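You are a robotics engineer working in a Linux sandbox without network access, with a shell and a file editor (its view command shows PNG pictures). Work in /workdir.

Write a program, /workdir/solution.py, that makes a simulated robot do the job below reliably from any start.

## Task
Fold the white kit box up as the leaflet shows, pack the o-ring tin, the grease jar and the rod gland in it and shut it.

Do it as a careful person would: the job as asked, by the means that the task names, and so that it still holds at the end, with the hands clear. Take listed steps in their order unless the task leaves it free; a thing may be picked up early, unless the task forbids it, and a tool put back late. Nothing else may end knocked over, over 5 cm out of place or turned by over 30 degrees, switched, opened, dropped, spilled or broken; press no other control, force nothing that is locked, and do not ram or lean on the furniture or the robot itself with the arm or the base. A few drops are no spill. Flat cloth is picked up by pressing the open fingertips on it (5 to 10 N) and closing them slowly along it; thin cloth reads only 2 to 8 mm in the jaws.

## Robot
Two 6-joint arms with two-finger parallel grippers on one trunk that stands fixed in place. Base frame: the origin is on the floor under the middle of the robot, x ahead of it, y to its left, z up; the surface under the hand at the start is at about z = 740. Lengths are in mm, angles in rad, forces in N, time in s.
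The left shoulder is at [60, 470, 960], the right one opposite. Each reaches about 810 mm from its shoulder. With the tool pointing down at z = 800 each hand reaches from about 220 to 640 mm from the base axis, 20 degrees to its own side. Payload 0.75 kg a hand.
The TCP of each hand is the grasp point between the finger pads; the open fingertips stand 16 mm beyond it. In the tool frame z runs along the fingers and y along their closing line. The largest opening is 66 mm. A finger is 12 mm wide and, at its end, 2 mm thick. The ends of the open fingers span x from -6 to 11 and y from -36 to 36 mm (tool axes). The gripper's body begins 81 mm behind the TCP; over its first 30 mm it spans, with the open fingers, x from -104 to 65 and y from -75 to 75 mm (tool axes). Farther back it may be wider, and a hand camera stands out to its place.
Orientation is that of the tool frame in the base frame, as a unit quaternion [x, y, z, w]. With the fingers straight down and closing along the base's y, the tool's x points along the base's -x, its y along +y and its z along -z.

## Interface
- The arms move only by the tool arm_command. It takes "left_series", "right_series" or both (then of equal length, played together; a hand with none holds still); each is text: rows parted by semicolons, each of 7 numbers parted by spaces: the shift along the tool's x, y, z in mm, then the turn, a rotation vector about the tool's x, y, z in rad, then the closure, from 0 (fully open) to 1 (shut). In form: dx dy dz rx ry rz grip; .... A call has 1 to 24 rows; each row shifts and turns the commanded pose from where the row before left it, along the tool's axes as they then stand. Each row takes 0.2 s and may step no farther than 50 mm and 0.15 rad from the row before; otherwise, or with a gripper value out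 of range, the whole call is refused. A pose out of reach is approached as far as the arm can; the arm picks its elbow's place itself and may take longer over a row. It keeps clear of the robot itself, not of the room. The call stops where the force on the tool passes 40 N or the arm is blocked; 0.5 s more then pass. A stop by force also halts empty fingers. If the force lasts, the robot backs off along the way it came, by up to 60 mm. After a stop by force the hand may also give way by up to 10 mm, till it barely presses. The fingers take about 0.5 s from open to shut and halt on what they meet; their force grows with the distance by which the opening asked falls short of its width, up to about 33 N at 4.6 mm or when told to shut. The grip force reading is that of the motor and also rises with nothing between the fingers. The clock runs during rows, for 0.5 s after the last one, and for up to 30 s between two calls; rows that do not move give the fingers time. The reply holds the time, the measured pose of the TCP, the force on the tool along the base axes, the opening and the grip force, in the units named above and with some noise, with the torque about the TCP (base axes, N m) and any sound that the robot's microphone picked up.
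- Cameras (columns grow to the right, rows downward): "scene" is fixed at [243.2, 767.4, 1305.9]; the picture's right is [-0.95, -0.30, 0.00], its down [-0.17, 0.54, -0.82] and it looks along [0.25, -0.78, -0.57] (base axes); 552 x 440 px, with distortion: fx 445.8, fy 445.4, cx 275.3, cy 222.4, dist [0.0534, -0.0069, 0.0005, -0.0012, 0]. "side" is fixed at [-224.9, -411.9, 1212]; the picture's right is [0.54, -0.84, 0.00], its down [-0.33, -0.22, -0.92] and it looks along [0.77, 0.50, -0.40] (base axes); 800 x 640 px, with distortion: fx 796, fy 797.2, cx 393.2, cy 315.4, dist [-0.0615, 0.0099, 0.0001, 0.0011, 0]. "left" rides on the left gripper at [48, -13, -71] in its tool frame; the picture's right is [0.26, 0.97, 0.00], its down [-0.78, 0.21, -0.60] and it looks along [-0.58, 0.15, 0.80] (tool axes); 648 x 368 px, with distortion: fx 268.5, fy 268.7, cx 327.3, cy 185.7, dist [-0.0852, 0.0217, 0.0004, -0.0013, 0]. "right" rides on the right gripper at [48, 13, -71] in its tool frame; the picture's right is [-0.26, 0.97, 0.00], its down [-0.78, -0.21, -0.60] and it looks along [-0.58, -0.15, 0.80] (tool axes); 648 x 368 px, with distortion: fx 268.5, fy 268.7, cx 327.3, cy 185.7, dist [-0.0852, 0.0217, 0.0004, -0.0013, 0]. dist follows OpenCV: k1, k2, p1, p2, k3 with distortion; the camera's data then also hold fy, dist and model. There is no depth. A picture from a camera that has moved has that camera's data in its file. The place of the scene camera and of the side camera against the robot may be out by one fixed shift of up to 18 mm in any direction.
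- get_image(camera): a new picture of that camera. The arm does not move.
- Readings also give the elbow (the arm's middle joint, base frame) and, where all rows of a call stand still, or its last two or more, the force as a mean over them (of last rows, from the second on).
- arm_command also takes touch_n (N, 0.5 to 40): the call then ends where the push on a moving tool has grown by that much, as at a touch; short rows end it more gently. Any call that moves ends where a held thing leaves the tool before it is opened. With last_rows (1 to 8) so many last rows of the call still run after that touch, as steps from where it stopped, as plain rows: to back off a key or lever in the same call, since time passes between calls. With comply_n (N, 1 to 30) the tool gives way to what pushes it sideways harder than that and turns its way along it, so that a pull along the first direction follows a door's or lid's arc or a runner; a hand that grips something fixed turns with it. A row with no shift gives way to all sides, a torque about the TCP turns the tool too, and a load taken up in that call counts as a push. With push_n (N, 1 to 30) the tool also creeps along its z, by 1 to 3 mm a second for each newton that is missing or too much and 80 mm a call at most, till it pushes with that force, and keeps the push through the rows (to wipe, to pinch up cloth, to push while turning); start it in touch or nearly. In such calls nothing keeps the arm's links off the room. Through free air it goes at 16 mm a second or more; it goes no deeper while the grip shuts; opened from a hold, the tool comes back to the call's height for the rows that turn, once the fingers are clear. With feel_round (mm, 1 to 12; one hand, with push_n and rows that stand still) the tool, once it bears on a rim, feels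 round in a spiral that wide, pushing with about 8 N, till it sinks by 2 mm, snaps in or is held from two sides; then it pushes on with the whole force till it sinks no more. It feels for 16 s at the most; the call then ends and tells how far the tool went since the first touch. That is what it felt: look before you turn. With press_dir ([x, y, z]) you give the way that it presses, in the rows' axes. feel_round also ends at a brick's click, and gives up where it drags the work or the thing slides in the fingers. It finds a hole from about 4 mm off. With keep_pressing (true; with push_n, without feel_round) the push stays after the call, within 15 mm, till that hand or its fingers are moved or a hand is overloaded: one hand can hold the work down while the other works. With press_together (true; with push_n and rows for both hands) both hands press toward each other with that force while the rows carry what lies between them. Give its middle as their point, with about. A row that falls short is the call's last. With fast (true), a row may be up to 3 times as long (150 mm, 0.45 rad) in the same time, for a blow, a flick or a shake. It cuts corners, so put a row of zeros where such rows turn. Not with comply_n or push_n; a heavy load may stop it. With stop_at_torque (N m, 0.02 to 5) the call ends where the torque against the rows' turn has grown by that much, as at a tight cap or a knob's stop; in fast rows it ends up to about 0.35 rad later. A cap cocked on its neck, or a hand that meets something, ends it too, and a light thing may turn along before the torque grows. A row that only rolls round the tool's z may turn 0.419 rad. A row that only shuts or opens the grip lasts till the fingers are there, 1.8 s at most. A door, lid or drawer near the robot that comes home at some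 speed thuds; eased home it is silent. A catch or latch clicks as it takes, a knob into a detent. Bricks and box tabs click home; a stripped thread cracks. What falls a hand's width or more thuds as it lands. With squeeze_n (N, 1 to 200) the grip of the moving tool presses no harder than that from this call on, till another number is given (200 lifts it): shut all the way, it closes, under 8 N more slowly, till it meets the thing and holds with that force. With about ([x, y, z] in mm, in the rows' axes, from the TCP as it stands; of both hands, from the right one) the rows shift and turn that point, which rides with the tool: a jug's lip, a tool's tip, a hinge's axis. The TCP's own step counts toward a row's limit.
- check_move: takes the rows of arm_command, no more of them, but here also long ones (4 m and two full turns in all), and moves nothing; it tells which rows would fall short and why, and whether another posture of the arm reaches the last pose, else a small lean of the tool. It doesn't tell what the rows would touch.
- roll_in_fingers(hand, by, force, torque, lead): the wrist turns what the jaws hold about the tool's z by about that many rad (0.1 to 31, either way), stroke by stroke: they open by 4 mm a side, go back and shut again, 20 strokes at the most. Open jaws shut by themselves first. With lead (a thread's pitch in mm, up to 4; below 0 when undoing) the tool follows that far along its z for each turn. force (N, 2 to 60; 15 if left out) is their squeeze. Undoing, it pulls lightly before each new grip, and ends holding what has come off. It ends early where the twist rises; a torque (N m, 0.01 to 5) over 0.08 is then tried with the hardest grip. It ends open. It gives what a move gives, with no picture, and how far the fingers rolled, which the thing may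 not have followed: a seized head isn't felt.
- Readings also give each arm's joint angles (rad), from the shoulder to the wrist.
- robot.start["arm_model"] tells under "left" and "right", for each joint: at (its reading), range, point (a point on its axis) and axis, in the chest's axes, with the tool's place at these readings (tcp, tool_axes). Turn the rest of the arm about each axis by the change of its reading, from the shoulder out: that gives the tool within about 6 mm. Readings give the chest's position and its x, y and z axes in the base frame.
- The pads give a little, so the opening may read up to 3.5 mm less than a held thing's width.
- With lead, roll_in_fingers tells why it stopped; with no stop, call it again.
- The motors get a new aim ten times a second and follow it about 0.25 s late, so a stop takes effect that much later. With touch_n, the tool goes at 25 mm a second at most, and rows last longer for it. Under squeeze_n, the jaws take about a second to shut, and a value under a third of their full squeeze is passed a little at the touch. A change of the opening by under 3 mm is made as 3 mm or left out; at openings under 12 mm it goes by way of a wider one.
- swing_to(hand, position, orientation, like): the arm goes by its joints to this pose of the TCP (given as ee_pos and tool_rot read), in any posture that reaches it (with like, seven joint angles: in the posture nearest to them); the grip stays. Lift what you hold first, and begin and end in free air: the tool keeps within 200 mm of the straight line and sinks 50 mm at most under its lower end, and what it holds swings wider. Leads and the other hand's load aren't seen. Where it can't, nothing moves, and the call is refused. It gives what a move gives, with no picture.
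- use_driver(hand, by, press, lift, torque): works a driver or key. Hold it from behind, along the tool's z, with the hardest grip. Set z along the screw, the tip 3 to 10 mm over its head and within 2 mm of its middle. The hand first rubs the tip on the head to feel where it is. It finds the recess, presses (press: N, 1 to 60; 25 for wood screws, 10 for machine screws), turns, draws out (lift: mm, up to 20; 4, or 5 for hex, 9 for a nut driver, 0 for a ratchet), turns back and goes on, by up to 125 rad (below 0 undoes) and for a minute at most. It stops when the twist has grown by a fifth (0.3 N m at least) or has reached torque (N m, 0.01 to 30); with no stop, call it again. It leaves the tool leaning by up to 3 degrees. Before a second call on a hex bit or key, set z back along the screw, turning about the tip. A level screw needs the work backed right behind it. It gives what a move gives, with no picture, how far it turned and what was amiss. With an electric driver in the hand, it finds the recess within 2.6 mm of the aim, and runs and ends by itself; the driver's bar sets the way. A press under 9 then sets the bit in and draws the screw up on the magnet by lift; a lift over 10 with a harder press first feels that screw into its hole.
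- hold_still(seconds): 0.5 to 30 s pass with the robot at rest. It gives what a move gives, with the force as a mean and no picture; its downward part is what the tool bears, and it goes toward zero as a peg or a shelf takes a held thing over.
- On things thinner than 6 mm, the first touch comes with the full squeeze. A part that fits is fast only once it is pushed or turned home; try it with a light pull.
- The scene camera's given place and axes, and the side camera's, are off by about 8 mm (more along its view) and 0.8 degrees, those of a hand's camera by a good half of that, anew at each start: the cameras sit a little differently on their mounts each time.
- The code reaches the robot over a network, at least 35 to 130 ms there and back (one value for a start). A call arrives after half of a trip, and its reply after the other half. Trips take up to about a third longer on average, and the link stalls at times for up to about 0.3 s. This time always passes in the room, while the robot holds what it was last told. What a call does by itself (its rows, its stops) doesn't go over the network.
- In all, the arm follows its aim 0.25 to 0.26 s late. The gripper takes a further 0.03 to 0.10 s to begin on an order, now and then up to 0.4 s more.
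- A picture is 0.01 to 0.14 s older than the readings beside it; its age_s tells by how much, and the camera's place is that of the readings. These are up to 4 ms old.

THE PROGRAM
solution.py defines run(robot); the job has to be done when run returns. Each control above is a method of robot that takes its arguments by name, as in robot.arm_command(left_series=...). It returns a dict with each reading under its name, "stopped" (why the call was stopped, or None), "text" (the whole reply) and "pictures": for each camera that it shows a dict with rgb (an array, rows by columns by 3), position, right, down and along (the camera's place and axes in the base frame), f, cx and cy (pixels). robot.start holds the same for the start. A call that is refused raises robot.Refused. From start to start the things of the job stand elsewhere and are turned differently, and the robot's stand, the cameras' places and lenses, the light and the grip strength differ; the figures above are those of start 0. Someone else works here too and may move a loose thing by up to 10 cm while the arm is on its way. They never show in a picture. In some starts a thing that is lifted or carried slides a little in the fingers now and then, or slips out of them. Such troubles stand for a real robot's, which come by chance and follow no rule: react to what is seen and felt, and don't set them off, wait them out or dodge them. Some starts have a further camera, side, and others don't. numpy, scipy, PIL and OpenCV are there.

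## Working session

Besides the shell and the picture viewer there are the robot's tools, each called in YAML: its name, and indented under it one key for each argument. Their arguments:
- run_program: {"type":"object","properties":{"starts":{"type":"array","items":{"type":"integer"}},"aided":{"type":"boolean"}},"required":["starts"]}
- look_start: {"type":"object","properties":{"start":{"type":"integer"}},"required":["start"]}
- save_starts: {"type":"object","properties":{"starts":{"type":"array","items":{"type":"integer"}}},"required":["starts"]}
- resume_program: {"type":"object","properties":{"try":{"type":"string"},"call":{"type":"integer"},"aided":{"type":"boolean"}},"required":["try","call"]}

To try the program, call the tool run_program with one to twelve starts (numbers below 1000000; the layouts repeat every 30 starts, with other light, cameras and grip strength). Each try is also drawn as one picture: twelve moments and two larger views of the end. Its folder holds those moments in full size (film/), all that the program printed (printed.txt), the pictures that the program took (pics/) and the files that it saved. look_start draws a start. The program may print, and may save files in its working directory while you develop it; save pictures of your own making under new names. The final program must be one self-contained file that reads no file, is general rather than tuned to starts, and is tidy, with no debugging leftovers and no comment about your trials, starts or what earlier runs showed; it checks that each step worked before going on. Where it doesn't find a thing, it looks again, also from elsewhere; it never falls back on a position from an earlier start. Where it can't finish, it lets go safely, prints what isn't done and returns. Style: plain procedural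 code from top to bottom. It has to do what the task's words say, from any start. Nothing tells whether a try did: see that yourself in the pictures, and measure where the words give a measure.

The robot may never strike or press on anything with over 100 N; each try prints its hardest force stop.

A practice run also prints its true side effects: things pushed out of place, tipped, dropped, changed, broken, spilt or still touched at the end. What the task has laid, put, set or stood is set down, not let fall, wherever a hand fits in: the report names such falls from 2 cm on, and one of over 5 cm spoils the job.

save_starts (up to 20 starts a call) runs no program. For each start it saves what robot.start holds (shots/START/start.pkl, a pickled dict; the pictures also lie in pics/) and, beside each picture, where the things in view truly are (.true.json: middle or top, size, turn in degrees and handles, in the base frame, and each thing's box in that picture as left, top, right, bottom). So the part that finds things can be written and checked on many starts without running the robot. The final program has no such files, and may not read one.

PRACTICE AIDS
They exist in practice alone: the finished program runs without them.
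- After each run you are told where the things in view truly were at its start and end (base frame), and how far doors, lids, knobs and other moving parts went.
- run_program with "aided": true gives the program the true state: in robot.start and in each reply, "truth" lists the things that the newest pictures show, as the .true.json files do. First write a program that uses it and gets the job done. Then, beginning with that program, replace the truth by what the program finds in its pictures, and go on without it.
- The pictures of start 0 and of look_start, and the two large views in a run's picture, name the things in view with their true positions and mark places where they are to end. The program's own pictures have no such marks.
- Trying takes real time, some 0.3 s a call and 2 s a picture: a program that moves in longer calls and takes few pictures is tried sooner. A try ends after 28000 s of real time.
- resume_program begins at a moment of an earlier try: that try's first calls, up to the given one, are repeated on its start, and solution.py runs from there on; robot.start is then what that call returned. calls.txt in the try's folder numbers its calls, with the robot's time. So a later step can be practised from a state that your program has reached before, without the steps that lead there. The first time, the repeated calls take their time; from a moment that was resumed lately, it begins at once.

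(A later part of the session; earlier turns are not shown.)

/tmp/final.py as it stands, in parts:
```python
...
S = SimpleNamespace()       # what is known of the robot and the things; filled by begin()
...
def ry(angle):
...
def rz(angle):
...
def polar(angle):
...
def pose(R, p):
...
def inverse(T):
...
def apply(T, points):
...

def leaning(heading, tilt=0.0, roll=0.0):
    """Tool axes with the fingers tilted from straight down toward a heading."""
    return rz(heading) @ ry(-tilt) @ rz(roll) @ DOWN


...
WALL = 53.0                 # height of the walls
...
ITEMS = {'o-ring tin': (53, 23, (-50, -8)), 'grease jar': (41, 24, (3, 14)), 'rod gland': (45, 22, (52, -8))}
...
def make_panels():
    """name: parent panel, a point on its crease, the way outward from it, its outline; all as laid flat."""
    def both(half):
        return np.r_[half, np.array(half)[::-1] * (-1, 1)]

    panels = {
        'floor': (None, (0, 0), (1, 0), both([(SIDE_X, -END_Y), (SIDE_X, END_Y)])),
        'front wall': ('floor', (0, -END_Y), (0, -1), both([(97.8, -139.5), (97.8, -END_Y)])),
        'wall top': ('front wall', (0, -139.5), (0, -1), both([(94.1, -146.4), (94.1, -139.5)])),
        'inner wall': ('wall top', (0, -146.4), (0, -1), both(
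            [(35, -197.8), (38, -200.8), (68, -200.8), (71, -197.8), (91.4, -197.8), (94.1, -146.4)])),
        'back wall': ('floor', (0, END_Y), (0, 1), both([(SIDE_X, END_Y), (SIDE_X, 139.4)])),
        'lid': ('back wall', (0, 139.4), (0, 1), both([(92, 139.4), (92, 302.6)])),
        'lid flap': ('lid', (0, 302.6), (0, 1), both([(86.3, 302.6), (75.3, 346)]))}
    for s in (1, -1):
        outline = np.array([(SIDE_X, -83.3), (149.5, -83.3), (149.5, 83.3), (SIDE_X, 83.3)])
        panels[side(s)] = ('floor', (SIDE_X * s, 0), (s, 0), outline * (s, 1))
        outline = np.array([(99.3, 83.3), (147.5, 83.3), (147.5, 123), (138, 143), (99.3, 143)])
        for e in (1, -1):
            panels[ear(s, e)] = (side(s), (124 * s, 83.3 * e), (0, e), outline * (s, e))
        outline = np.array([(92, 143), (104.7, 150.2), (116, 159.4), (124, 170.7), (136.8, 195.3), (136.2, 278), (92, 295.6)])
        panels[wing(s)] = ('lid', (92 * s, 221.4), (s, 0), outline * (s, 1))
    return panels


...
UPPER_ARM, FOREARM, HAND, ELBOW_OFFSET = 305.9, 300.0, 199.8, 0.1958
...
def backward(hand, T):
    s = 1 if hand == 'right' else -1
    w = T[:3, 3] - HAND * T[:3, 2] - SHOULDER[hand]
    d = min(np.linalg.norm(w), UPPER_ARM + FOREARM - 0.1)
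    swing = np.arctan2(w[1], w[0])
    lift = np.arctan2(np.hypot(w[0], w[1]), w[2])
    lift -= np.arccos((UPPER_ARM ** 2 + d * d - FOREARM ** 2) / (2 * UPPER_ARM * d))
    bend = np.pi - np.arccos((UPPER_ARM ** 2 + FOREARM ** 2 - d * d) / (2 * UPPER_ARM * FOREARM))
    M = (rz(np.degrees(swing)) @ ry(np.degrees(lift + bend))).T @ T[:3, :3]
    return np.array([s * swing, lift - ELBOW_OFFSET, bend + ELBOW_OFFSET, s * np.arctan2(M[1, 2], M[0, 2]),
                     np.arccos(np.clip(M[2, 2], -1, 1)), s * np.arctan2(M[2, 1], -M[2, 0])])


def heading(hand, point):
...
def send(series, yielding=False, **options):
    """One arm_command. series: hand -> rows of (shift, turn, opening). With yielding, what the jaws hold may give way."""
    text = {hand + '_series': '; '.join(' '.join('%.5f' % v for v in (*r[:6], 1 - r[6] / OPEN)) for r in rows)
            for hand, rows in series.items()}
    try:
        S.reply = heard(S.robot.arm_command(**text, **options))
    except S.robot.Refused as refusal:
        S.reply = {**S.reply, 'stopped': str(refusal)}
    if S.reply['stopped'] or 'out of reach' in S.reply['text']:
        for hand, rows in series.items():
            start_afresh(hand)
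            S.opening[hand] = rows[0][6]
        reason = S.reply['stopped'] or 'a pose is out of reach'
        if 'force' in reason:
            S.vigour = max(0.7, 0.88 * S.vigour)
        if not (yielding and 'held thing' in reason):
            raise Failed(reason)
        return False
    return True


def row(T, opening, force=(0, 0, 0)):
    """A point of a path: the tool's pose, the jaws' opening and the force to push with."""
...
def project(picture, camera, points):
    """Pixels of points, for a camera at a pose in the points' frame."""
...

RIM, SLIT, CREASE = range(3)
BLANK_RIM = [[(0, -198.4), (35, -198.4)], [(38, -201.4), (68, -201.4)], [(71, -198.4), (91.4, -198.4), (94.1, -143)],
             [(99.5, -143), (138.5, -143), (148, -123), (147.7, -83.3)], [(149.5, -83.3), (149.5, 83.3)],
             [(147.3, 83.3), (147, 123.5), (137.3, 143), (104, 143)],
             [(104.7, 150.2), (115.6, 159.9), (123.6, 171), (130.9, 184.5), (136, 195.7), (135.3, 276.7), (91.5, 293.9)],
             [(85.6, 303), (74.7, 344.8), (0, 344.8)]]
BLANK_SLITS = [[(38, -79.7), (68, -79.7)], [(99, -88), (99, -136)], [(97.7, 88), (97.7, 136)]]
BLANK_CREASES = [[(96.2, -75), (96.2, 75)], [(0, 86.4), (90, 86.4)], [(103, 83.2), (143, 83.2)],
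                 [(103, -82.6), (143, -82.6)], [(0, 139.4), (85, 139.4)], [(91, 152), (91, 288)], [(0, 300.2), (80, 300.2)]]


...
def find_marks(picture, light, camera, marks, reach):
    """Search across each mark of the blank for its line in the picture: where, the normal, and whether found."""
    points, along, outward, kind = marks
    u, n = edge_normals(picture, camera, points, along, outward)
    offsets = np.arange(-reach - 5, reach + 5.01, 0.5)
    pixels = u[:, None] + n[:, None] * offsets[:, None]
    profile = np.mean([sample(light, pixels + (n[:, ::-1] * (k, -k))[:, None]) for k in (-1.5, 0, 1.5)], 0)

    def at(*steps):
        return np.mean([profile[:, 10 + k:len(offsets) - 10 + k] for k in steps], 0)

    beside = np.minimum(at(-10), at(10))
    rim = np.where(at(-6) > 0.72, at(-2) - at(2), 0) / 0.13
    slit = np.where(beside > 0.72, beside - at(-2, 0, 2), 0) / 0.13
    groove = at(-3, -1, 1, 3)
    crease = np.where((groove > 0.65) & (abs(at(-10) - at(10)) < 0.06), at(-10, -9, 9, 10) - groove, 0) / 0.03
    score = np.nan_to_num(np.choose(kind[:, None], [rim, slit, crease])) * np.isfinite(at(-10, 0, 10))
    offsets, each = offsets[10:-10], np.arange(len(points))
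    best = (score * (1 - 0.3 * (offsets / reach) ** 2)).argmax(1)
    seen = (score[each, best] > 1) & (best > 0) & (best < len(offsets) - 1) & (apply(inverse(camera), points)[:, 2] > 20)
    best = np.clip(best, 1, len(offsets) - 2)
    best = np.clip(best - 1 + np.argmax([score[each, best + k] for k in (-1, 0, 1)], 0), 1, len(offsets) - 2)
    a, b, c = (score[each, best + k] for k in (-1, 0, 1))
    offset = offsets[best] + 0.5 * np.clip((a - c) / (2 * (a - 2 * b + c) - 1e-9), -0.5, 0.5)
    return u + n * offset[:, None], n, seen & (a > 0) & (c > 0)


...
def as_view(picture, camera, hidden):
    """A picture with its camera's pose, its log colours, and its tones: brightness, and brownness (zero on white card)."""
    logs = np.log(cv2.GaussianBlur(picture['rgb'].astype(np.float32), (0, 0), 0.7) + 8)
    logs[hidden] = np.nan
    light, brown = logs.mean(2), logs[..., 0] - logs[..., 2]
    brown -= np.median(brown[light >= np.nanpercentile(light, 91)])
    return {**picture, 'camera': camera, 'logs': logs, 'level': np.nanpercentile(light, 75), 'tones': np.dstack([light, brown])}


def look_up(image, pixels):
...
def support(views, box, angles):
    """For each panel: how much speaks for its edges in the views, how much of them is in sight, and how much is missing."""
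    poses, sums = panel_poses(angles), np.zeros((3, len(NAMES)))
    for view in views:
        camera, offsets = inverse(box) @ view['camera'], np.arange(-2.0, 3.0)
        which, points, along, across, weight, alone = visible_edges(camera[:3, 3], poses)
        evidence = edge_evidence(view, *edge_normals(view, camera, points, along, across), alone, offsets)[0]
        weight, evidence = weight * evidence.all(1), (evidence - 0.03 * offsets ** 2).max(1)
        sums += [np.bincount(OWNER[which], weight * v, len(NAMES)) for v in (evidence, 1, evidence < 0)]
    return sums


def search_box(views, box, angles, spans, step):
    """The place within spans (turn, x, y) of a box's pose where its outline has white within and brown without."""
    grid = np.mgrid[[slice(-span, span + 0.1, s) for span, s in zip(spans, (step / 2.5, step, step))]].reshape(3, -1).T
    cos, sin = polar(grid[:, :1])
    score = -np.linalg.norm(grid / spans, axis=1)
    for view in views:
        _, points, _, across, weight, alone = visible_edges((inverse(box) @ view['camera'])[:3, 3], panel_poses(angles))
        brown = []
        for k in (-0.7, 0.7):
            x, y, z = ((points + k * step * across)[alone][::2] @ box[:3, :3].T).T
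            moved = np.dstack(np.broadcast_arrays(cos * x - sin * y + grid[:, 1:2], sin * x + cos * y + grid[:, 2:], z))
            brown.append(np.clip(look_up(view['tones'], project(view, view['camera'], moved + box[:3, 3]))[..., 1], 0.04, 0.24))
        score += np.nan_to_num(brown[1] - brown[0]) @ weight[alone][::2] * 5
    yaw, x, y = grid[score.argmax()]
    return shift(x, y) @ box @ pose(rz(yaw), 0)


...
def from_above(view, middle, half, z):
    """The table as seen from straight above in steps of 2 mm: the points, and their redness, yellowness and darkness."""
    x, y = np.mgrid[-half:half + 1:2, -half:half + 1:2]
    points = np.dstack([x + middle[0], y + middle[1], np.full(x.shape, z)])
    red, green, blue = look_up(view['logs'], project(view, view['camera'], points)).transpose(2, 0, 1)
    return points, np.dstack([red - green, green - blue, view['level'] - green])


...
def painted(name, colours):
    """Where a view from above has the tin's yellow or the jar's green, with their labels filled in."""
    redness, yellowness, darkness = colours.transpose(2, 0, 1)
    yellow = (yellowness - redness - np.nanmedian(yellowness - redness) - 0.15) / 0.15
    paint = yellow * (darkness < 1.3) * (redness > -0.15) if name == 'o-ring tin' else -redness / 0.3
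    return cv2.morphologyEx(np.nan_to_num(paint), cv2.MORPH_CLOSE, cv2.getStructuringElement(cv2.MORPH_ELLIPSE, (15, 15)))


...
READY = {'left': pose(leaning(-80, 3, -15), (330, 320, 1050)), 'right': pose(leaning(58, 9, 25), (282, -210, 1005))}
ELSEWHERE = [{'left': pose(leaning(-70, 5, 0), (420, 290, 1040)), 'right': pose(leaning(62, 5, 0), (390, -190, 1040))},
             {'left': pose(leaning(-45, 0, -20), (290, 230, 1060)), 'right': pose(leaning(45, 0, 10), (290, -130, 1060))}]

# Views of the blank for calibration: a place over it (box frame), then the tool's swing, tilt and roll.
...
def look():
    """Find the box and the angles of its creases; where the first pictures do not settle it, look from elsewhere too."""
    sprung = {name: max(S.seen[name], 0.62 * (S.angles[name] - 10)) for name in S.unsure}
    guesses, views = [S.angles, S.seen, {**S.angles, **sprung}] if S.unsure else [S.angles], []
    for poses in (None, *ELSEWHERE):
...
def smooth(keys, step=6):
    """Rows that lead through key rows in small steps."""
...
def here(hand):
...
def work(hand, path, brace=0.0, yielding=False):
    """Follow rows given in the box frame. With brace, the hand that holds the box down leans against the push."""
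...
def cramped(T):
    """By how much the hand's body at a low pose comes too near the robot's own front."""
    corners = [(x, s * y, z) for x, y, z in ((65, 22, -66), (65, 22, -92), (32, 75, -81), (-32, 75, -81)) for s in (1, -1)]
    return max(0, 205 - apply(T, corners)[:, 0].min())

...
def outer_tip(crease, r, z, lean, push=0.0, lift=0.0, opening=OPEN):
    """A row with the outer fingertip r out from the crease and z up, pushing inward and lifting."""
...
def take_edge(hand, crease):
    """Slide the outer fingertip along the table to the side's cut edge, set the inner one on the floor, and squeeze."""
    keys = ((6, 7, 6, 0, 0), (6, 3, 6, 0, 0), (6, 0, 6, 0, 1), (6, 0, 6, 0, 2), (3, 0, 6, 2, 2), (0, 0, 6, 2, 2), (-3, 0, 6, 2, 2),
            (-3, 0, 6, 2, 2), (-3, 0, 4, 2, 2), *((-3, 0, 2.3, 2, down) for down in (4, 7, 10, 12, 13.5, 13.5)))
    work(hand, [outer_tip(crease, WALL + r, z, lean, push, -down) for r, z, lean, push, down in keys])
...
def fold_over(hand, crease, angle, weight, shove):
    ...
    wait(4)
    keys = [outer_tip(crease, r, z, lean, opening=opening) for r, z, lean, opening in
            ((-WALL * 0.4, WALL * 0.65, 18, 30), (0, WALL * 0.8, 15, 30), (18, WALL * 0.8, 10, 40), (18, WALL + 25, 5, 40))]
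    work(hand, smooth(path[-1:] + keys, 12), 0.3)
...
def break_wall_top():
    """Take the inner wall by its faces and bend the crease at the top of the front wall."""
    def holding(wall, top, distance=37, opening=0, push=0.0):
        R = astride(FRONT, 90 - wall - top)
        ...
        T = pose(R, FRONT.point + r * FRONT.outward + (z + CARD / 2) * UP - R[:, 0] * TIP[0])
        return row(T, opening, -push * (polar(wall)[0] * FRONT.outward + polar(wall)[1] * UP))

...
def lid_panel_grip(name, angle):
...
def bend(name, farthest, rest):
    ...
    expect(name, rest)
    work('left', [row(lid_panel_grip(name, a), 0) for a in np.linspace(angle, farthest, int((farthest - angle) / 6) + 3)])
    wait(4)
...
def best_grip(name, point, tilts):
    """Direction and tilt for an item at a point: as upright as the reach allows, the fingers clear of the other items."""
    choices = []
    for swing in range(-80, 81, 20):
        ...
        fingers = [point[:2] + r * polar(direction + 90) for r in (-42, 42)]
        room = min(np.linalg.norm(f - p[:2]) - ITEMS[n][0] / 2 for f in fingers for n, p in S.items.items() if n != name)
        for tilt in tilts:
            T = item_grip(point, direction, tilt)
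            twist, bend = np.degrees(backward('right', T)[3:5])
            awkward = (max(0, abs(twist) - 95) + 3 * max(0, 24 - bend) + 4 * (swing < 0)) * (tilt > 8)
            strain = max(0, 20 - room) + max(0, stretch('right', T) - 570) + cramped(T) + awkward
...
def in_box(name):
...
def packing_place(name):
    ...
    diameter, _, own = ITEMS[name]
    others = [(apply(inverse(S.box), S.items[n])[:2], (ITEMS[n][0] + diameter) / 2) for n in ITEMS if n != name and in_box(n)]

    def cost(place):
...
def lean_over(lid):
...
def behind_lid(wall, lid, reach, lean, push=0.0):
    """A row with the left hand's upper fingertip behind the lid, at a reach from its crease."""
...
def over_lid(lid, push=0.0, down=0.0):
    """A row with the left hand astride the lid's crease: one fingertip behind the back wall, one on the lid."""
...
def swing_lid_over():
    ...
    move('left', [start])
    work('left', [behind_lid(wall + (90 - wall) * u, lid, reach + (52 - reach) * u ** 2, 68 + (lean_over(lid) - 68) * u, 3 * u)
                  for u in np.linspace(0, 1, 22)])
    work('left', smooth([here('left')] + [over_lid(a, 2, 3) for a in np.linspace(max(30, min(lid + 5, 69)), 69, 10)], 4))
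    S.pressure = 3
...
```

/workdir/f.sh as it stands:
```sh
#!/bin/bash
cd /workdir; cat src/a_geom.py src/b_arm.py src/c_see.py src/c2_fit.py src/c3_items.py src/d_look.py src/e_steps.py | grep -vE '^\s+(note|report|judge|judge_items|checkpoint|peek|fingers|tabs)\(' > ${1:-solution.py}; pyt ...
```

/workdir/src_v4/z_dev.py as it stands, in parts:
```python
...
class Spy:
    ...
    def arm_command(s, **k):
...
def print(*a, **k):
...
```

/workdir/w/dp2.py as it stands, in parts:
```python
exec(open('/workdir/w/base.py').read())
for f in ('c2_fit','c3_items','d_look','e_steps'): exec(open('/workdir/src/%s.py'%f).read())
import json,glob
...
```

```bash
cd /workdir && python3 - <<'E'
import glob
R=[
("""        outline = np.array([(92, 143), (104.7, 150.2), (116, 159.4), (124, 170.7), (136.8, 195.3), (136.2, 278), (92, 295.6)])""",
"""        outline = np.array([(92, 143), (104.7, 150.2), (116, 159.4), (124, 170.7), (136.8, 195.3), (136.2, 278),
                            (92, 295.6)])"""),
('''    """One arm_command. series: hand -> rows of (shift, turn, opening). With yielding, what the jaws hold may give way."""''',
'''    """One arm_command. series: hand -> rows of (shift, turn, opening). With yielding, what is held may give way."""'''),
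("""             [(104.7, 150.2), (115.6, 159.9), (123.6, 171), (130.9, 184.5), (136, 195.7), (135.3, 276.7), (91.5, 293.9)],""",
"""             [(104.7, 150.2), (115.6, 159.9), (123.6, 171), (130.9, 184.5), (136, 195.7), (135.3, 276.7),
              (91.5, 293.9)],"""),
("""                 [(103, -82.6), (143, -82.6)], [(0, 139.4), (85, 139.4)], [(91, 152), (91, 288)], [(0, 300.2), (80, 300.2)]]""",
"""                 [(103, -82.6), (143, -82.6)], [(0, 139.4), (85, 139.4)], [(91, 152), (91, 288)],
                 [(0, 300.2), (80, 300.2)]]"""),
("""    seen = (score[each, best] > 1) & (best > 0) & (best < len(offsets) - 1) & (apply(inverse(camera), points)[:, 2] > 20)""",
"""    in_front = apply(inverse(camera), points)[:, 2] > 20
    seen = (score[each, best] > 1) & (best > 0) & (best < len(offsets) - 1) & in_front"""),
('''    """A picture with its camera's pose, its log colours, and its tones: brightness, and brownness (zero on white card)."""''',
'''    """A picture with its camera's pose, its log colours, and its tones: brightness and brownness (0 on white card)."""'''),
("""    return {**picture, 'camera': camera, 'logs': logs, 'level': np.nanpercentile(light, 75), 'tones': np.dstack([light, brown])}""",
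"""    return dict(picture, camera=camera, logs=logs, level=np.nanpercentile(light, 75), tones=np.dstack([light, brown]))"""),
('''    """For each panel: how much speaks for its edges in the views, how much of them is in sight, and how much is missing."""''',
'''    """For each panel: how much speaks for its edges in the views, how much of them is in sight, how much is missing."""'''),
("""            brown.append(np.clip(look_up(view['tones'], project(view, view['camera'], moved + box[:3, 3]))[..., 1], 0.04, 0.24))""",
"""            tones = look_up(view['tones'], project(view, view['camera'], moved + box[:3, 3]))
            brown.append(np.clip(tones[..., 1], 0.04, 0.24))"""),
('''    """The table as seen from straight above in steps of 2 mm: the points, and their redness, yellowness and darkness."""''',
'''    """A level plane as if seen from above, in steps of 2 mm: the points, and their redness, yellowness and darkness."""'''),
("""    return cv2.morphologyEx(np.nan_to_num(paint), cv2.MORPH_CLOSE, cv2.getStructuringElement(cv2.MORPH_ELLIPSE, (15, 15)))""",
"""    label = cv2.getStructuringElement(cv2.MORPH_ELLIPSE, (15, 15))
    return cv2.morphologyEx(np.nan_to_num(paint), cv2.MORPH_CLOSE, label)"""),
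("""ELSEWHERE = [{'left': pose(leaning(-70, 5, 0), (420, 290, 1040)), 'right': pose(leaning(62, 5, 0), (390, -190, 1040))},
             {'left': pose(leaning(-45, 0, -20), (290, 230, 1060)), 'right': pose(leaning(45, 0, 10), (290, -130, 1060))}]""",
"""ELSEWHERE = [
    {'left': pose(leaning(-70, 5, 0), (420, 290, 1040)), 'right': pose(leaning(62, 5, 0), (390, -190, 1040))},
    {'left': pose(leaning(-45, 0, -20), (290, 230, 1060)), 'right': pose(leaning(45, 0, 10), (290, -130, 1060))}]"""),
('''    """Find the box and the angles of its creases; where the first pictures do not settle it, look from elsewhere too."""''',
'''    """Find the box and its creases' angles; where the first pictures do not settle it, look from elsewhere too."""'''),
("""    corners = [(x, s * y, z) for x, y, z in ((65, 22, -66), (65, 22, -92), (32, 75, -81), (-32, 75, -81)) for s in (1, -1)]
    return max(0, 205 - apply(T, corners)[:, 0].min())""",
"""    corners = np.array([(65, 22, -66), (65, 22, -92), (32, 75, -81), (-32, 75, -81)])
    return max(0, 205 - apply(T, np.r_[corners, corners * (1, -1, 1)])[:, 0].min())"""),
("""    keys = ((6, 7, 6, 0, 0), (6, 3, 6, 0, 0), (6, 0, 6, 0, 1), (6, 0, 6, 0, 2), (3, 0, 6, 2, 2), (0, 0, 6, 2, 2), (-3, 0, 6, 2, 2),
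            (-3, 0, 6, 2, 2), (-3, 0, 4, 2, 2), *((-3, 0, 2.3, 2, down) for down in (4, 7, 10, 12, 13.5, 13.5)))""",
"""    keys = [(6, 7, 6, 0, 0), (6, 3, 6, 0, 0), (6, 0, 6, 0, 1), (6, 0, 6, 0, 2)]
    keys += [(r, 0, 6, 2, 2) for r in (3, 0, -3, -3)] + [(-3, 0, 4, 2, 2)]
    keys += [(-3, 0, 2.3, 2, down) for down in (4, 7, 10, 12, 13.5, 13.5)]"""),
("""    keys = [outer_tip(crease, r, z, lean, opening=opening) for r, z, lean, opening in
            ((-WALL * 0.4, WALL * 0.65, 18, 30), (0, WALL * 0.8, 15, 30), (18, WALL * 0.8, 10, 40), (18, WALL + 25, 5, 40))]""",
"""    keys = [outer_tip(crease, r, z, lean, opening=opening) for r, z, lean, opening in (
        (-WALL * 0.4, WALL * 0.65, 18, 30), (0, WALL * 0.8, 15, 30), (18, WALL * 0.8, 10, 40), (18, WALL + 25, 5, 40))]"""),
("""    work('left', [row(lid_panel_grip(name, a), 0) for a in np.linspace(angle, farthest, int((farthest - angle) / 6) + 3)])""",
"""    steps = int((farthest - angle) / 6) + 3
    work('left', [row(lid_panel_grip(name, a), 0) for a in np.linspace(angle, farthest, steps)])"""),
('''    """Direction and tilt for an item at a point: as upright as the reach allows, the fingers clear of the other items."""
    choices = []''',
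'''    """Direction and tilt for an item at a point: as upright as the reach allows, the fingers clear of other items."""
    choices, others = [], [(p[:2], ITEMS[n][0] / 2) for n, p in S.items.items() if n != name]'''),
("""        room = min(np.linalg.norm(f - p[:2]) - ITEMS[n][0] / 2 for f in fingers for n, p in S.items.items() if n != name)""",
"""        room = min(np.linalg.norm(finger - p) - radius for finger in fingers for p, radius in others)"""),
("""            twist, bend = np.degrees(backward('right', T)[3:5])
            awkward = (max(0, abs(twist) - 95) + 3 * max(0, 24 - bend) + 4 * (swing < 0)) * (tilt > 8)""",
"""            twist, flex = np.degrees(backward('right', T)[3:5])
            awkward = (max(0, abs(twist) - 95) + 3 * max(0, 24 - flex) + 4 * (swing < 0)) * (tilt > 8)"""),
("""    others = [(apply(inverse(S.box), S.items[n])[:2], (ITEMS[n][0] + diameter) / 2) for n in ITEMS if n != name and in_box(n)]""",
"""    others = [(apply(inverse(S.box), S.items[n])[:2], (ITEMS[n][0] + diameter) / 2)
              for n in ITEMS if n != name and in_box(n)]"""),
("""    work('left', [behind_lid(wall + (90 - wall) * u, lid, reach + (52 - reach) * u ** 2, 68 + (lean_over(lid) - 68) * u, 3 * u)
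                  for u in np.linspace(0, 1, 22)])""",
"""    work('left', [behind_lid(wall + (90 - wall) * u, lid, reach + (52 - reach) * u ** 2,
                             68 + (lean_over(lid) - 68) * u, 3 * u) for u in np.linspace(0, 1, 22)])"""),
("""    work('left', smooth([here('left')] + [over_lid(a, 2, 3) for a in np.linspace(max(30, min(lid + 5, 69)), 69, 10)], 4))""",
"""    lowering = [over_lid(a, 2, 3) for a in np.linspace(np.clip(lid + 5, 30, 69), 69, 10)]
    work('left', smooth([here('left')] + lowering, 4))"""),
("def holding(wall, top, distance=37, opening=0, push=0.0):","def holding(wall, top, distance=37, push=0.0):"),
("        return row(T, opening, -push * (polar(wall)[0]","        return row(T, 0, -push * (polar(wall)[0]"),
("RIM, SLIT, CREASE = range(3)\n","CREASE = 2      # the kinds of line on the blank are its rim (0), its slits (1) and its creases\n"),
("""def leaning(heading, tilt=0.0, roll=0.0):
    \"\"\"Tool axes with the fingers tilted from straight down toward a heading.\"\"\"
    return rz(heading) @""","""def leaning(direction, tilt=0.0, roll=0.0):
    \"\"\"Tool axes with the fingers tilted from straight down toward a direction.\"\"\"
    return rz(direction) @"""),
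("""    bend = np.pi - np.arccos((UPPER_ARM ** 2 + FOREARM ** 2 - d * d) / (2 * UPPER_ARM * FOREARM))
    M = (rz(np.degrees(swing)) @ ry(np.degrees(lift + bend))).T @ T[:3, :3]
    return np.array([s * swing, lift - ELBOW_OFFSET, bend + ELBOW_OFFSET,""","""    elbow = np.pi - np.arccos((UPPER_ARM ** 2 + FOREARM ** 2 - d * d) / (2 * UPPER_ARM * FOREARM))
    M = (rz(np.degrees(swing)) @ ry(np.degrees(lift + elbow))).T @ T[:3, :3]
    return np.array([s * swing, lift - ELBOW_OFFSET, elbow + ELBOW_OFFSET,"""),
]
files={f:open(f).read() for f in ['src/%s.py'%n for n in ('a_geom','b_arm','c_see','c2_fit','c3_items','d_look','e_steps')]}
for a,b in R:
    hit=[f for f in files if a in files[f]]
    if len(hit)!=1: print('MISS',a[:80],hit); continue
    files[hit[0]]=files[hit[0]].replace(a,b)
for f,s in files.items(): open(f,'w').write(s)
E
./f.sh /tmp/final.py && python3 dev/lint.py /tmp/final.py | grep -v shadows; grep -n "truth\|debug\|TODO\|start [0-9]\|open(" /tmp/final.py
```

```text
unused globals ['run']
dups set()
S unused set() S unset set()
```

```bash
cd /workdir && ./f.sh && cp solution.py w/final_a.py && rm -rf src_v5 && cp -r src src_v5 && tail -32 solution.py
```

```text
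def fold_lid():
    until(lambda: lies_at(LID_PLACE), lambda: carry_box(LID_PLACE), 'moving the box into reach')
    until(lambda: S.angles['back wall'] > 26, raise_back_wall, 'folding up the back wall')
    until(lambda: not unbent(), bend_wings_and_flap, 'folding in the wings and the flap')


def pack_items():
    until(lambda: lies_at(PACKING_PLACE), lambda: carry_box(PACKING_PLACE), 'moving the box to the items')
    find_items()
    for name in (*ITEMS, *ITEMS):
        until(lambda: in_box(name), lambda: pack(name), 'packing the ' + name, 5, (look, find_items))


def shut_box():
    until(lambda: S.angles['back wall'] + S.angles['lid'] > 174, shut_lid, 'shutting the lid')


STAGES = [('finding the flat box', survey), ('making room for it', clear_the_way), ('folding the tray', fold_tray),
          ('folding the lid', fold_lid), ('packing the items', pack_items), ('shutting the box', shut_box)]


def run(robot):
    begin(robot)
    for count, (_, stage) in enumerate(STAGES):
        try:
            stage()
        except (Failed, GiveUp) as reason:
            let_go()
            print('Gave up (%s). Not done: %s.' % (reason, ', '.join(what for what, _ in STAGES[count:])))
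            return
    print('The box is folded, packed and shut.')
```

run_program:
  starts: [1020,1021,1022,1023,1024,1025,1026,1027,1028,1029]
  aided: false

```text
start 1020: the program ran to its end; ended at 1174 s after 566 calls; force stops 0; side effects: none; picture: runs/096_start1020/film.png
truly, at the start (base frame, mm): white kit box middle [455.0, 49.0, 741.0], turned 8.0 degrees; o-ring tin middle [486.0, -245.0, 751.0], turned 2.0 degrees; white kit box inside top [455.0, 51.0, 743.0], turned 8.0 degrees; grease jar middle [586.0, -260.0, 752.0], turned -37.0 degrees; rod gland middle [350.0, -176.0, 751.0], turned -132.0 degrees; white kit box left back ear middle [318.0, 143.0, 741.0], turned to 0.0 degrees (shut 90.0, open 0.0); white kit box left side middle [333.0, 32.0, 741.0], turned to 0.0 degrees (shut 90.0, open 0.0); white kit box inner wall middle [479.0, -122.0, 741.0], turned to -0.0 degrees (shut 90.0, open 0.0); white kit box wall top middle [475.0, -93.0, 741.0], turned to -0.0 degrees (shut 90.0, open 0.0); white kit box back wall middle [439.0, 161.0, 741.0], turned to -0.0 degrees (shut 90.0, open 0.0); white kit box left front ear middle [349.0, -80.0, 741.0], turned to -0.0 degrees (shut 90.0, open 0.0); white kit box front wall middle [470.0, -63.0, 741.0], turned to -0.0 degrees (shut 90.0, open 0.0); white kit box left lid wing middle [312.0, 256.0, 741.0], turned to 0.0 degrees (shut 90.0, open 0.0); white kit box lid middle [424.0, 268.0, 741.0], turned to 0.0 degrees (shut 90.0, open 0.0); white kit box right front ear middle [592.0, -46.0, 741.0], turned to -0.0 degrees (shut 90.0, open 0.0); white kit box right back ear middle [561.0, 177.0, 741.0], turned to 0.0 degrees (shut 90.0, open 0.0)
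truly, at the end (base frame, mm): white kit box middle [360.0, -10.0, 741.0], turned -16.0 degrees; o-ring tin middle [308.0, -8.0, 754.0], turned -41.0 degrees; white kit box inside top [361.0, -8.0, 743.0], turned -16.0 degrees; grease jar middle [365.0, -2.0, 755.0], turned -74.0 degrees; rod gland middle [408.0, -35.0, 754.0], turned 167.0 degrees; white kit box wall top middle [338.0, -90.0, 795.0], turned to 84.3 degrees (shut 90.0, open 0.0); white kit box front wall middle [337.0, -93.0, 768.0], turned to 89.5 degrees (shut 90.0, open 0.0); white kit box lid flap middle [340.0, -82.0, 772.0], turned to 87.3 degrees (shut 90.0, open 0.0); white kit box inner wall middle [339.0, -87.0, 769.0], turned to 94.9 degrees (shut 90.0, open 0.0); white kit box left front ear middle [273.0, -72.0, 768.0], turned to 89.6 degrees (shut 90.0, open 0.0); white kit box right front ear middle [403.0, -108.0, 768.0], turned to 89.6 degrees (shut 90.0, open 0.0); white kit box lid middle [362.0, -3.0, 794.0], turned to 92.4 degrees (shut 90.0, open 0.0); white kit box left lid wing middle [273.0, 19.0, 774.0], turned to 89.2 degrees (shut 90.0, open 0.0); white kit box left side middle [267.0, 16.0, 768.0], turned to 89.8 degrees (shut 90.0, open 0.0); white kit box right lid wing middle [451.0, -31.0, 774.0], turned to 88.1 degrees (shut 90.0, open 0.0); white kit box right side middle [453.0, -36.0, 768.0], turned to 89.9 degrees (shut 90.0, open 0.0)
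truly, parts that move: white kit box left back ear turns from 90 (shut) to 0 (open) degrees: 0 at the start, -73.1 to 156.6 on the way, 89.5 at the end; white kit box left side turns from 90 (shut) to 0 (open) degrees: 0 at the start, 0 to 159.4 on the way, 89.8 at the end; white kit box inner wall turns from 90 (shut) to 0 (open) degrees: -0 at the start, -0 to 109.4 on the way, 94.9 at the end; white kit box wall top turns from 90 (shut) to 0 (open) degrees: -0 at the start, -0.1 to 97.9 on the way, 84.3 at the end; white kit box back wall turns from 90 (shut) to 0 (open) degrees: -0 at the start, -2.5 to 90.5 on the way, 87.6 at the end; white kit box left front ear turns from 90 (shut) to 0 (open) degrees: -0 at the start, -73.1 to 156.6 on the way, 89.6 at the end; white kit box front wall turns from 90 (shut) to 0 (open) degrees: -0 at the start, -0.1 to 90.5 on the way, 89.5 at the end; white kit box left lid wing turns from 90 (shut) to 0 (open) degrees: 0 at the start, 0 to 153.3 on the way, 89.2 at the end
The box is folded, packed and shut.

start 1021: the program ran to its end; ended at 1258 s after 615 calls; force stops 0; side effects: none; picture: runs/096_start1021/film.png
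truly, at the start (base frame, mm): white kit box middle [406.0, 84.0, 741.0], turned -5.0 degrees; o-ring tin middle [422.0, -319.0, 751.0], turned -129.0 degrees; white kit box inside top [406.0, 85.0, 743.0], turned -5.0 degrees; grease jar middle [303.0, -162.0, 752.0], turned -130.0 degrees; rod gland middle [499.0, -224.0, 751.0], turned -173.0 degrees; white kit box front wall middle [396.0, -29.0, 741.0], turned to -0.0 degrees (shut 90.0, open 0.0); white kit box wall top middle [393.0, -59.0, 741.0], turned to -0.0 degrees (shut 90.0, open 0.0); white kit box left front ear middle [273.0, -17.0, 741.0], turned to -0.0 degrees (shut 90.0, open 0.0); white kit box left side middle [284.0, 95.0, 741.0], turned to 0.0 degrees (shut 90.0, open 0.0); white kit box inner wall middle [390.0, -88.0, 741.0], turned to -0.0 degrees (shut 90.0, open 0.0); white kit box right front ear middle [518.0, -40.0, 741.0], turned to -0.0 degrees (shut 90.0, open 0.0); white kit box right side middle [529.0, 72.0, 741.0], turned to 0.0 degrees (shut 90.0, open 0.0); white kit box back wall middle [417.0, 196.0, 741.0], turned to -0.0 degrees (shut 90.0, open 0.0); white kit box left back ear middle [294.0, 207.0, 741.0], turned to 0.0 degrees (shut 90.0, open 0.0); white kit box right back ear middle [539.0, 184.0, 741.0], turned to 0.0 degrees (shut 90.0, open 0.0); white kit box lid middle [427.0, 304.0, 741.0], turned to 0.0 degrees (shut 90.0, open 0.0)
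truly, at the end (base frame, mm): white kit box middle [362.0, -18.0, 741.0], turned -16.0 degrees; o-ring tin middle [312.0, -13.0, 754.0], turned -167.0 degrees; white kit box inside top [363.0, -17.0, 743.0], turned -16.0 degrees; grease jar middle [368.0, -5.0, 755.0], turned 164.0 degrees; rod gland middle [409.0, -42.0, 754.0], turned 148.0 degrees; white kit box wall top middle [339.0, -99.0, 795.0], turned to 86.3 degrees (shut 90.0, open 0.0); white kit box front wall middle [338.0, -102.0, 768.0], turned to 89.5 degrees (shut 90.0, open 0.0); white kit box lid flap middle [342.0, -91.0, 772.0], turned to 87.3 degrees (shut 90.0, open 0.0); white kit box inner wall middle [340.0, -95.0, 769.0], turned to 92.9 degrees (shut 90.0, open 0.0); white kit box left front ear middle [275.0, -80.0, 768.0], turned to 89.6 degrees (shut 90.0, open 0.0); white kit box right front ear middle [404.0, -117.0, 768.0], turned to 89.6 degrees (shut 90.0, open 0.0); white kit box lid middle [364.0, -12.0, 795.0], turned to 92.4 degrees (shut 90.0, open 0.0); white kit box left lid wing middle [275.0, 11.0, 774.0], turned to 89.3 degrees (shut 90.0, open 0.0); white kit box left side middle [270.0, 8.0, 768.0], turned to 89.8 degrees (shut 90.0, open 0.0); white kit box right lid wing middle [453.0, -41.0, 774.0], turned to 88.0 degrees (shut 90.0, open 0.0); white kit box right side middle [455.0, -45.0, 768.0], turned to 89.8 degrees (shut 90.0, open 0.0)
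truly, parts that move: white kit box front wall turns from 90 (shut) to 0 (open) degrees: -0 at the start, -0.1 to 90.5 on the way, 89.5 at the end; white kit box wall top turns from 90 (shut) to 0 (open) degrees: -0 at the start, -0.2 to 98.1 on the way, 86.3 at the end; white kit box left front ear turns from 90 (shut) to 0 (open) degrees: -0 at the start, -72.4 to 156.5 on the way, 89.6 at the end; white kit box left side turns from 90 (shut) to 0 (open) degrees: 0 at the start, 0 to 159.3 on the way, 89.8 at the end; white kit box inner wall turns from 90 (shut) to 0 (open) degrees: -0 at the start, -0 to 109.3 on the way, 92.9 at the end; white kit box right front ear turns from 90 (shut) to 0 (open) degrees: -0 at the start, -70.7 to 155.6 on the way, 89.6 at the end; white kit box right side turns from 90 (shut) to 0 (open) degrees: 0 at the start, 0 to 158.7 on the way, 89.8 at the end; white kit box back wall turns from 90 (shut) to 0 (open) degrees: -0 at the start, -1.7 to 90.5 on the way, 87.6 at the end
making room for the blank: stopped in row 6 (right hand): the held thing left the tool; the commanded pose is now the measured one; trying again
The box is folded, packed and shut.

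start 1022: the program ran to its end; ended at 1157 s after 576 calls; force stops 0; side effects: none; picture: runs/096_start1022/film.png
truly, at the start (base frame, mm): white kit box middle [327.0, 68.0, 741.0], turned -17.0 degrees; o-ring tin middle [379.0, -245.0, 751.0], turned -63.0 degrees; white kit box inside top [328.0, 69.0, 743.0], turned -17.0 degrees; grease jar middle [431.0, -143.0, 752.0], turned -85.0 degrees; rod gland middle [525.0, -182.0, 751.0], turned -127.0 degrees; white kit box left side middle [210.0, 104.0, 741.0], turned to 0.0 degrees (shut 90.0, open 0.0); white kit box right front ear middle [412.0, -76.0, 741.0], turned to -0.0 degrees (shut 90.0, open 0.0); white kit box front wall middle [294.0, -41.0, 741.0], turned to -0.0 degrees (shut 90.0, open 0.0); white kit box left front ear middle [177.0, -4.0, 741.0], turned to -0.0 degrees (shut 90.0, open 0.0); white kit box back wall middle [361.0, 176.0, 741.0], turned to -0.0 degrees (shut 90.0, open 0.0); white kit box wall top middle [286.0, -69.0, 741.0], turned to -0.0 degrees (shut 90.0, open 0.0); white kit box left back ear middle [243.0, 211.0, 741.0], turned to 0.0 degrees (shut 90.0, open 0.0); white kit box inner wall middle [277.0, -97.0, 741.0], turned to -0.0 degrees (shut 90.0, open 0.0); white kit box right side middle [445.0, 32.0, 741.0], turned to 0.0 degrees (shut 90.0, open 0.0); white kit box right back ear middle [478.0, 139.0, 741.0], turned to 0.0 degrees (shut 90.0, open 0.0); white kit box lid middle [392.0, 279.0, 741.0], turned to 0.0 degrees (shut 90.0, open 0.0)
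truly, at the end (base frame, mm): white kit box middle [367.0, -9.0, 741.0], turned -16.0 degrees; o-ring tin middle [316.0, -3.0, 754.0], turned -113.0 degrees; white kit box inside top [367.0, -8.0, 743.0], turned -16.0 degrees; grease jar middle [372.0, 4.0, 755.0], turned -145.0 degrees; rod gland middle [413.0, -32.0, 754.0], turned 179.0 degrees; white kit box wall top middle [344.0, -90.0, 795.0], turned to 84.5 degrees (shut 90.0, open 0.0); white kit box front wall middle [343.0, -93.0, 768.0], turned to 89.5 degrees (shut 90.0, open 0.0); white kit box lid flap middle [346.0, -82.0, 773.0], turned to 87.6 degrees (shut 90.0, open 0.0); white kit box inner wall middle [345.0, -86.0, 769.0], turned to 94.7 degrees (shut 90.0, open 0.0); white kit box left front ear middle [279.0, -71.0, 768.0], turned to 89.6 degrees (shut 90.0, open 0.0); white kit box right front ear middle [409.0, -108.0, 768.0], turned to 89.6 degrees (shut 90.0, open 0.0); white kit box lid middle [369.0, -2.0, 795.0], turned to 92.1 degrees (shut 90.0, open 0.0); white kit box left lid wing middle [279.0, 19.0, 774.0], turned to 89.0 degrees (shut 90.0, open 0.0); white kit box left side middle [274.0, 17.0, 768.0], turned to 89.7 degrees (shut 90.0, open 0.0); white kit box right lid wing middle [457.0, -31.0, 774.0], turned to 88.2 degrees (shut 90.0, open 0.0); white kit box right side middle [459.0, -35.0, 768.0], turned to 90.4 degrees (shut 90.0, open 0.0)
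truly, parts that move: white kit box left side turns from 90 (shut) to 0 (open) degrees: 0 at the start, 0 to 149.3 on the way, 89.7 at the end; white kit box right front ear turns from 90 (shut) to 0 (open) degrees: -0 at the start, -69.2 to 156.5 on the way, 89.6 at the end; white kit box front wall turns from 90 (shut) to 0 (open) degrees: -0 at the start, -0.1 to 90.5 on the way, 89.5 at the end; white kit box left front ear turns from 90 (shut) to 0 (open) degrees: -0 at the start, -37.1 to 156.5 on the way, 89.6 at the end; white kit box back wall turns from 90 (shut) to 0 (open) degrees: -0 at the start, -1.7 to 90.5 on the way, 87.6 at the end; white kit box wall top turns from 90 (shut) to 0 (open) degrees: -0 at the start, -0.2 to 98.3 on the way, 84.5 at the end; white kit box left back ear turns from 90 (shut) to 0 (open) degrees: 0 at the start, -37.1 to 156.6 on the way, 89.5 at the end; white kit box inner wall turns from 90 (shut) to 0 (open) degrees: -0 at the start, -0 to 109.7 on the way, 94.7 at the end
making room for the blank: the jaws missed the rod gland; trying again
The box is folded, packed and shut.

start 1023: the program ran to its end; ended at 1199 s after 599 calls; force stops 0; side effects: none; picture: runs/096_start1023/film.png
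truly, at the start (base frame, mm): white kit box middle [405.0, 93.0, 741.0], turned 8.0 degrees; o-ring tin middle [538.0, -180.0, 751.0], turned -177.0 degrees; white kit box inside top [405.0, 94.0, 743.0], turned 8.0 degrees; grease jar middle [359.0, -160.0, 752.0], turned 95.0 degrees; rod gland middle [637.0, -136.0, 751.0], turned 161.0 degrees; white kit box left side middle [284.0, 74.0, 741.0], turned to 0.0 degrees (shut 90.0, open 0.0); white kit box left back ear middle [267.0, 186.0, 741.0], turned to 0.0 degrees (shut 90.0, open 0.0); white kit box back wall middle [389.0, 205.0, 741.0], turned to -0.0 degrees (shut 90.0, open 0.0); white kit box left front ear middle [300.0, -37.0, 741.0], turned to -0.0 degrees (shut 90.0, open 0.0); white kit box front wall middle [422.0, -19.0, 741.0], turned to -0.0 degrees (shut 90.0, open 0.0); white kit box inner wall middle [431.0, -78.0, 741.0], turned to -0.0 degrees (shut 90.0, open 0.0); white kit box left lid wing middle [261.0, 298.0, 741.0], turned to 0.0 degrees (shut 90.0, open 0.0); white kit box lid middle [373.0, 311.0, 741.0], turned to 0.0 degrees (shut 90.0, open 0.0); white kit box wall top middle [426.0, -49.0, 741.0], turned to -0.0 degrees (shut 90.0, open 0.0); white kit box right side middle [527.0, 111.0, 741.0], turned to 0.0 degrees (shut 90.0, open 0.0); white kit box right back ear middle [510.0, 222.0, 741.0], turned to 0.0 degrees (shut 90.0, open 0.0)
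truly, at the end (base frame, mm): white kit box middle [361.0, -12.0, 741.0], turned -15.0 degrees; o-ring tin middle [311.0, -8.0, 754.0], turned 137.0 degrees; white kit box inside top [362.0, -11.0, 743.0], turned -15.0 degrees; grease jar middle [366.0, -1.0, 755.0], turned 33.0 degrees; rod gland middle [408.0, -36.0, 754.0], turned 117.0 degrees; white kit box wall top middle [339.0, -93.0, 795.0], turned to 85.2 degrees (shut 90.0, open 0.0); white kit box front wall middle [338.0, -96.0, 768.0], turned to 89.5 degrees (shut 90.0, open 0.0); white kit box lid flap middle [341.0, -85.0, 772.0], turned to 87.3 degrees (shut 90.0, open 0.0); white kit box inner wall middle [340.0, -89.0, 769.0], turned to 94.0 degrees (shut 90.0, open 0.0); white kit box left front ear middle [274.0, -75.0, 768.0], turned to 89.6 degrees (shut 90.0, open 0.0); white kit box right front ear middle [404.0, -110.0, 768.0], turned to 89.6 degrees (shut 90.0, open 0.0); white kit box lid middle [363.0, -5.0, 794.0], turned to 92.4 degrees (shut 90.0, open 0.0); white kit box left lid wing middle [273.0, 15.0, 774.0], turned to 89.6 degrees (shut 90.0, open 0.0); white kit box left side middle [268.0, 13.0, 768.0], turned to 89.9 degrees (shut 90.0, open 0.0); white kit box right lid wing middle [452.0, -33.0, 774.0], turned to 88.1 degrees (shut 90.0, open 0.0); white kit box right side middle [454.0, -38.0, 768.0], turned to 89.9 degrees (shut 90.0, open 0.0)
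truly, parts that move: white kit box left side turns from 90 (shut) to 0 (open) degrees: 0 at the start, 0 to 159 on the way, 89.9 at the end; white kit box left back ear turns from 90 (shut) to 0 (open) degrees: 0 at the start, -71.6 to 156.5 on the way, 89.5 at the end; white kit box back wall turns from 90 (shut) to 0 (open) degrees: -0 at the start, -3.1 to 90.5 on the way, 87.6 at the end; white kit box left front ear turns from 90 (shut) to 0 (open) degrees: -0 at the start, -71.7 to 156.5 on the way, 89.6 at the end; white kit box front wall turns from 90 (shut) to 0 (open) degrees: -0 at the start, -0.1 to 90.5 on the way, 89.5 at the end; white kit box inner wall turns from 90 (shut) to 0 (open) degrees: -0 at the start, -0 to 109.2 on the way, 94 at the end; white kit box left lid wing turns from 90 (shut) to 0 (open) degrees: 0 at the start, 0 to 153.5 on the way, 89.6 at the end; white kit box lid turns from 90 (shut) to 0 (open) degrees: 0 at the start, -11.2 to 94.6 on the way, 92.4 at the end
The box is folded, packed and shut.

start 1024: the program ran to its end; ended at 1200 s after 588 calls; force stops 0; side effects: none; picture: runs/096_start1024/film.png
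truly, at the start (base frame, mm): white kit box middle [440.0, 98.0, 741.0], turned -15.0 degrees; o-ring tin middle [427.0, -229.0, 751.0], turned -127.0 degrees; white kit box inside top [441.0, 100.0, 743.0], turned -15.0 degrees; grease jar middle [596.0, -105.0, 752.0], turned -47.0 degrees; rod gland middle [567.0, -279.0, 751.0], turned 111.0 degrees; white kit box left side middle [321.0, 129.0, 741.0], turned to 0.0 degrees (shut 90.0, open 0.0); white kit box left front ear middle [293.0, 20.0, 741.0], turned to -0.0 degrees (shut 90.0, open 0.0); white kit box left back ear middle [349.0, 238.0, 741.0], turned to 0.0 degrees (shut 90.0, open 0.0); white kit box inner wall middle [397.0, -69.0, 741.0], turned to -0.0 degrees (shut 90.0, open 0.0); white kit box wall top middle [404.0, -41.0, 741.0], turned to -0.0 degrees (shut 90.0, open 0.0); white kit box front wall middle [412.0, -12.0, 741.0], turned to -0.0 degrees (shut 90.0, open 0.0); white kit box back wall middle [469.0, 208.0, 741.0], turned to -0.0 degrees (shut 90.0, open 0.0); white kit box left lid wing middle [387.0, 344.0, 741.0], turned to 0.0 degrees (shut 90.0, open 0.0); white kit box right side middle [559.0, 67.0, 741.0], turned to 0.0 degrees (shut 90.0, open 0.0); white kit box right front ear middle [531.0, -42.0, 741.0], turned to -0.0 degrees (shut 90.0, open 0.0); white kit box lid middle [496.0, 312.0, 741.0], turned to 0.0 degrees (shut 90.0, open 0.0)
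truly, at the end (base frame, mm): white kit box middle [365.0, -13.0, 741.0], turned -15.0 degrees; o-ring tin middle [314.0, -9.0, 754.0], turned -175.0 degrees; white kit box inside top [366.0, -11.0, 743.0], turned -15.0 degrees; grease jar middle [375.0, -4.0, 755.0], turned -57.0 degrees; rod gland middle [414.0, -35.0, 754.0], turned 75.0 degrees; white kit box wall top middle [343.0, -94.0, 795.0], turned to 87.0 degrees (shut 90.0, open 0.0); white kit box front wall middle [342.0, -97.0, 768.0], turned to 89.5 degrees (shut 90.0, open 0.0); white kit box lid flap middle [345.0, -86.0, 773.0], turned to 87.5 degrees (shut 90.0, open 0.0); white kit box inner wall middle [344.0, -90.0, 769.0], turned to 92.2 degrees (shut 90.0, open 0.0); white kit box left front ear middle [279.0, -76.0, 768.0], turned to 89.6 degrees (shut 90.0, open 0.0); white kit box right front ear middle [408.0, -111.0, 768.0], turned to 89.6 degrees (shut 90.0, open 0.0); white kit box lid middle [367.0, -6.0, 795.0], turned to 92.2 degrees (shut 90.0, open 0.0); white kit box left lid wing middle [277.0, 15.0, 774.0], turned to 89.5 degrees (shut 90.0, open 0.0); white kit box left side middle [272.0, 12.0, 768.0], turned to 90.2 degrees (shut 90.0, open 0.0); white kit box right lid wing middle [456.0, -34.0, 774.0], turned to 88.1 degrees (shut 90.0, open 0.0); white kit box right side middle [459.0, -39.0, 768.0], turned to 89.8 degrees (shut 90.0, open 0.0)
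truly, parts that move: white kit box left side turns from 90 (shut) to 0 (open) degrees: 0 at the start, 0 to 158.4 on the way, 90.2 at the end; white kit box left front ear turns from 90 (shut) to 0 (open) degrees: -0 at the start, -69.5 to 156.5 on the way, 89.6 at the end; white kit box left back ear turns from 90 (shut) to 0 (open) degrees: 0 at the start, -69.5 to 157.3 on the way, 89.5 at the end; white kit box inner wall turns from 90 (shut) to 0 (open) degrees: -0 at the start, -0 to 109 on the way, 92.2 at the end; white kit box wall top turns from 90 (shut) to 0 (open) degrees: -0 at the start, -0.2 to 98.2 on the way, 87 at the end; white kit box front wall turns from 90 (shut) to 0 (open) degrees: -0 at the start, -0.1 to 90.5 on the way, 89.5 at the end; white kit box back wall turns from 90 (shut) to 0 (open) degrees: -0 at the start, -3.4 to 90.5 on the way, 87.6 at the end; white kit box left lid wing turns from 90 (shut) to 0 (open) degrees: 0 at the start, 0 to 153.6 on the way, 89.5 at the end
The box is folded, packed and shut.

start 1025: the program ran to its end; ended at 1182 s after 593 calls; force stops 0; side effects: none; picture: runs/096_start1025/film.png
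truly, at the start (base frame, mm): white kit box middle [413.0, 46.0, 741.0], turned -23.0 degrees; o-ring tin middle [331.0, -240.0, 751.0], turned 60.0 degrees; white kit box inside top [413.0, 48.0, 743.0], turned -23.0 degrees; grease jar middle [575.0, -118.0, 752.0], turned -82.0 degrees; rod gland middle [534.0, -320.0, 751.0], turned -17.0 degrees; white kit box left front ear middle [255.0, -8.0, 741.0], turned to -0.0 degrees (shut 90.0, open 0.0); white kit box left side middle [300.0, 95.0, 741.0], turned to 0.0 degrees (shut 90.0, open 0.0); white kit box inner wall middle [344.0, -112.0, 741.0], turned to -0.0 degrees (shut 90.0, open 0.0); white kit box front wall middle [368.0, -58.0, 741.0], turned to -0.0 degrees (shut 90.0, open 0.0); white kit box wall top middle [356.0, -85.0, 741.0], turned to -0.0 degrees (shut 90.0, open 0.0); white kit box right front ear middle [481.0, -106.0, 741.0], turned to -0.0 degrees (shut 90.0, open 0.0); white kit box left back ear middle [344.0, 198.0, 741.0], turned to 0.0 degrees (shut 90.0, open 0.0); white kit box back wall middle [458.0, 150.0, 741.0], turned to -0.0 degrees (shut 90.0, open 0.0); white kit box right side middle [526.0, -3.0, 741.0], turned to 0.0 degrees (shut 90.0, open 0.0); white kit box right back ear middle [570.0, 101.0, 741.0], turned to 0.0 degrees (shut 90.0, open 0.0); white kit box left lid wing middle [398.0, 297.0, 741.0], turned to 0.0 degrees (shut 90.0, open 0.0)
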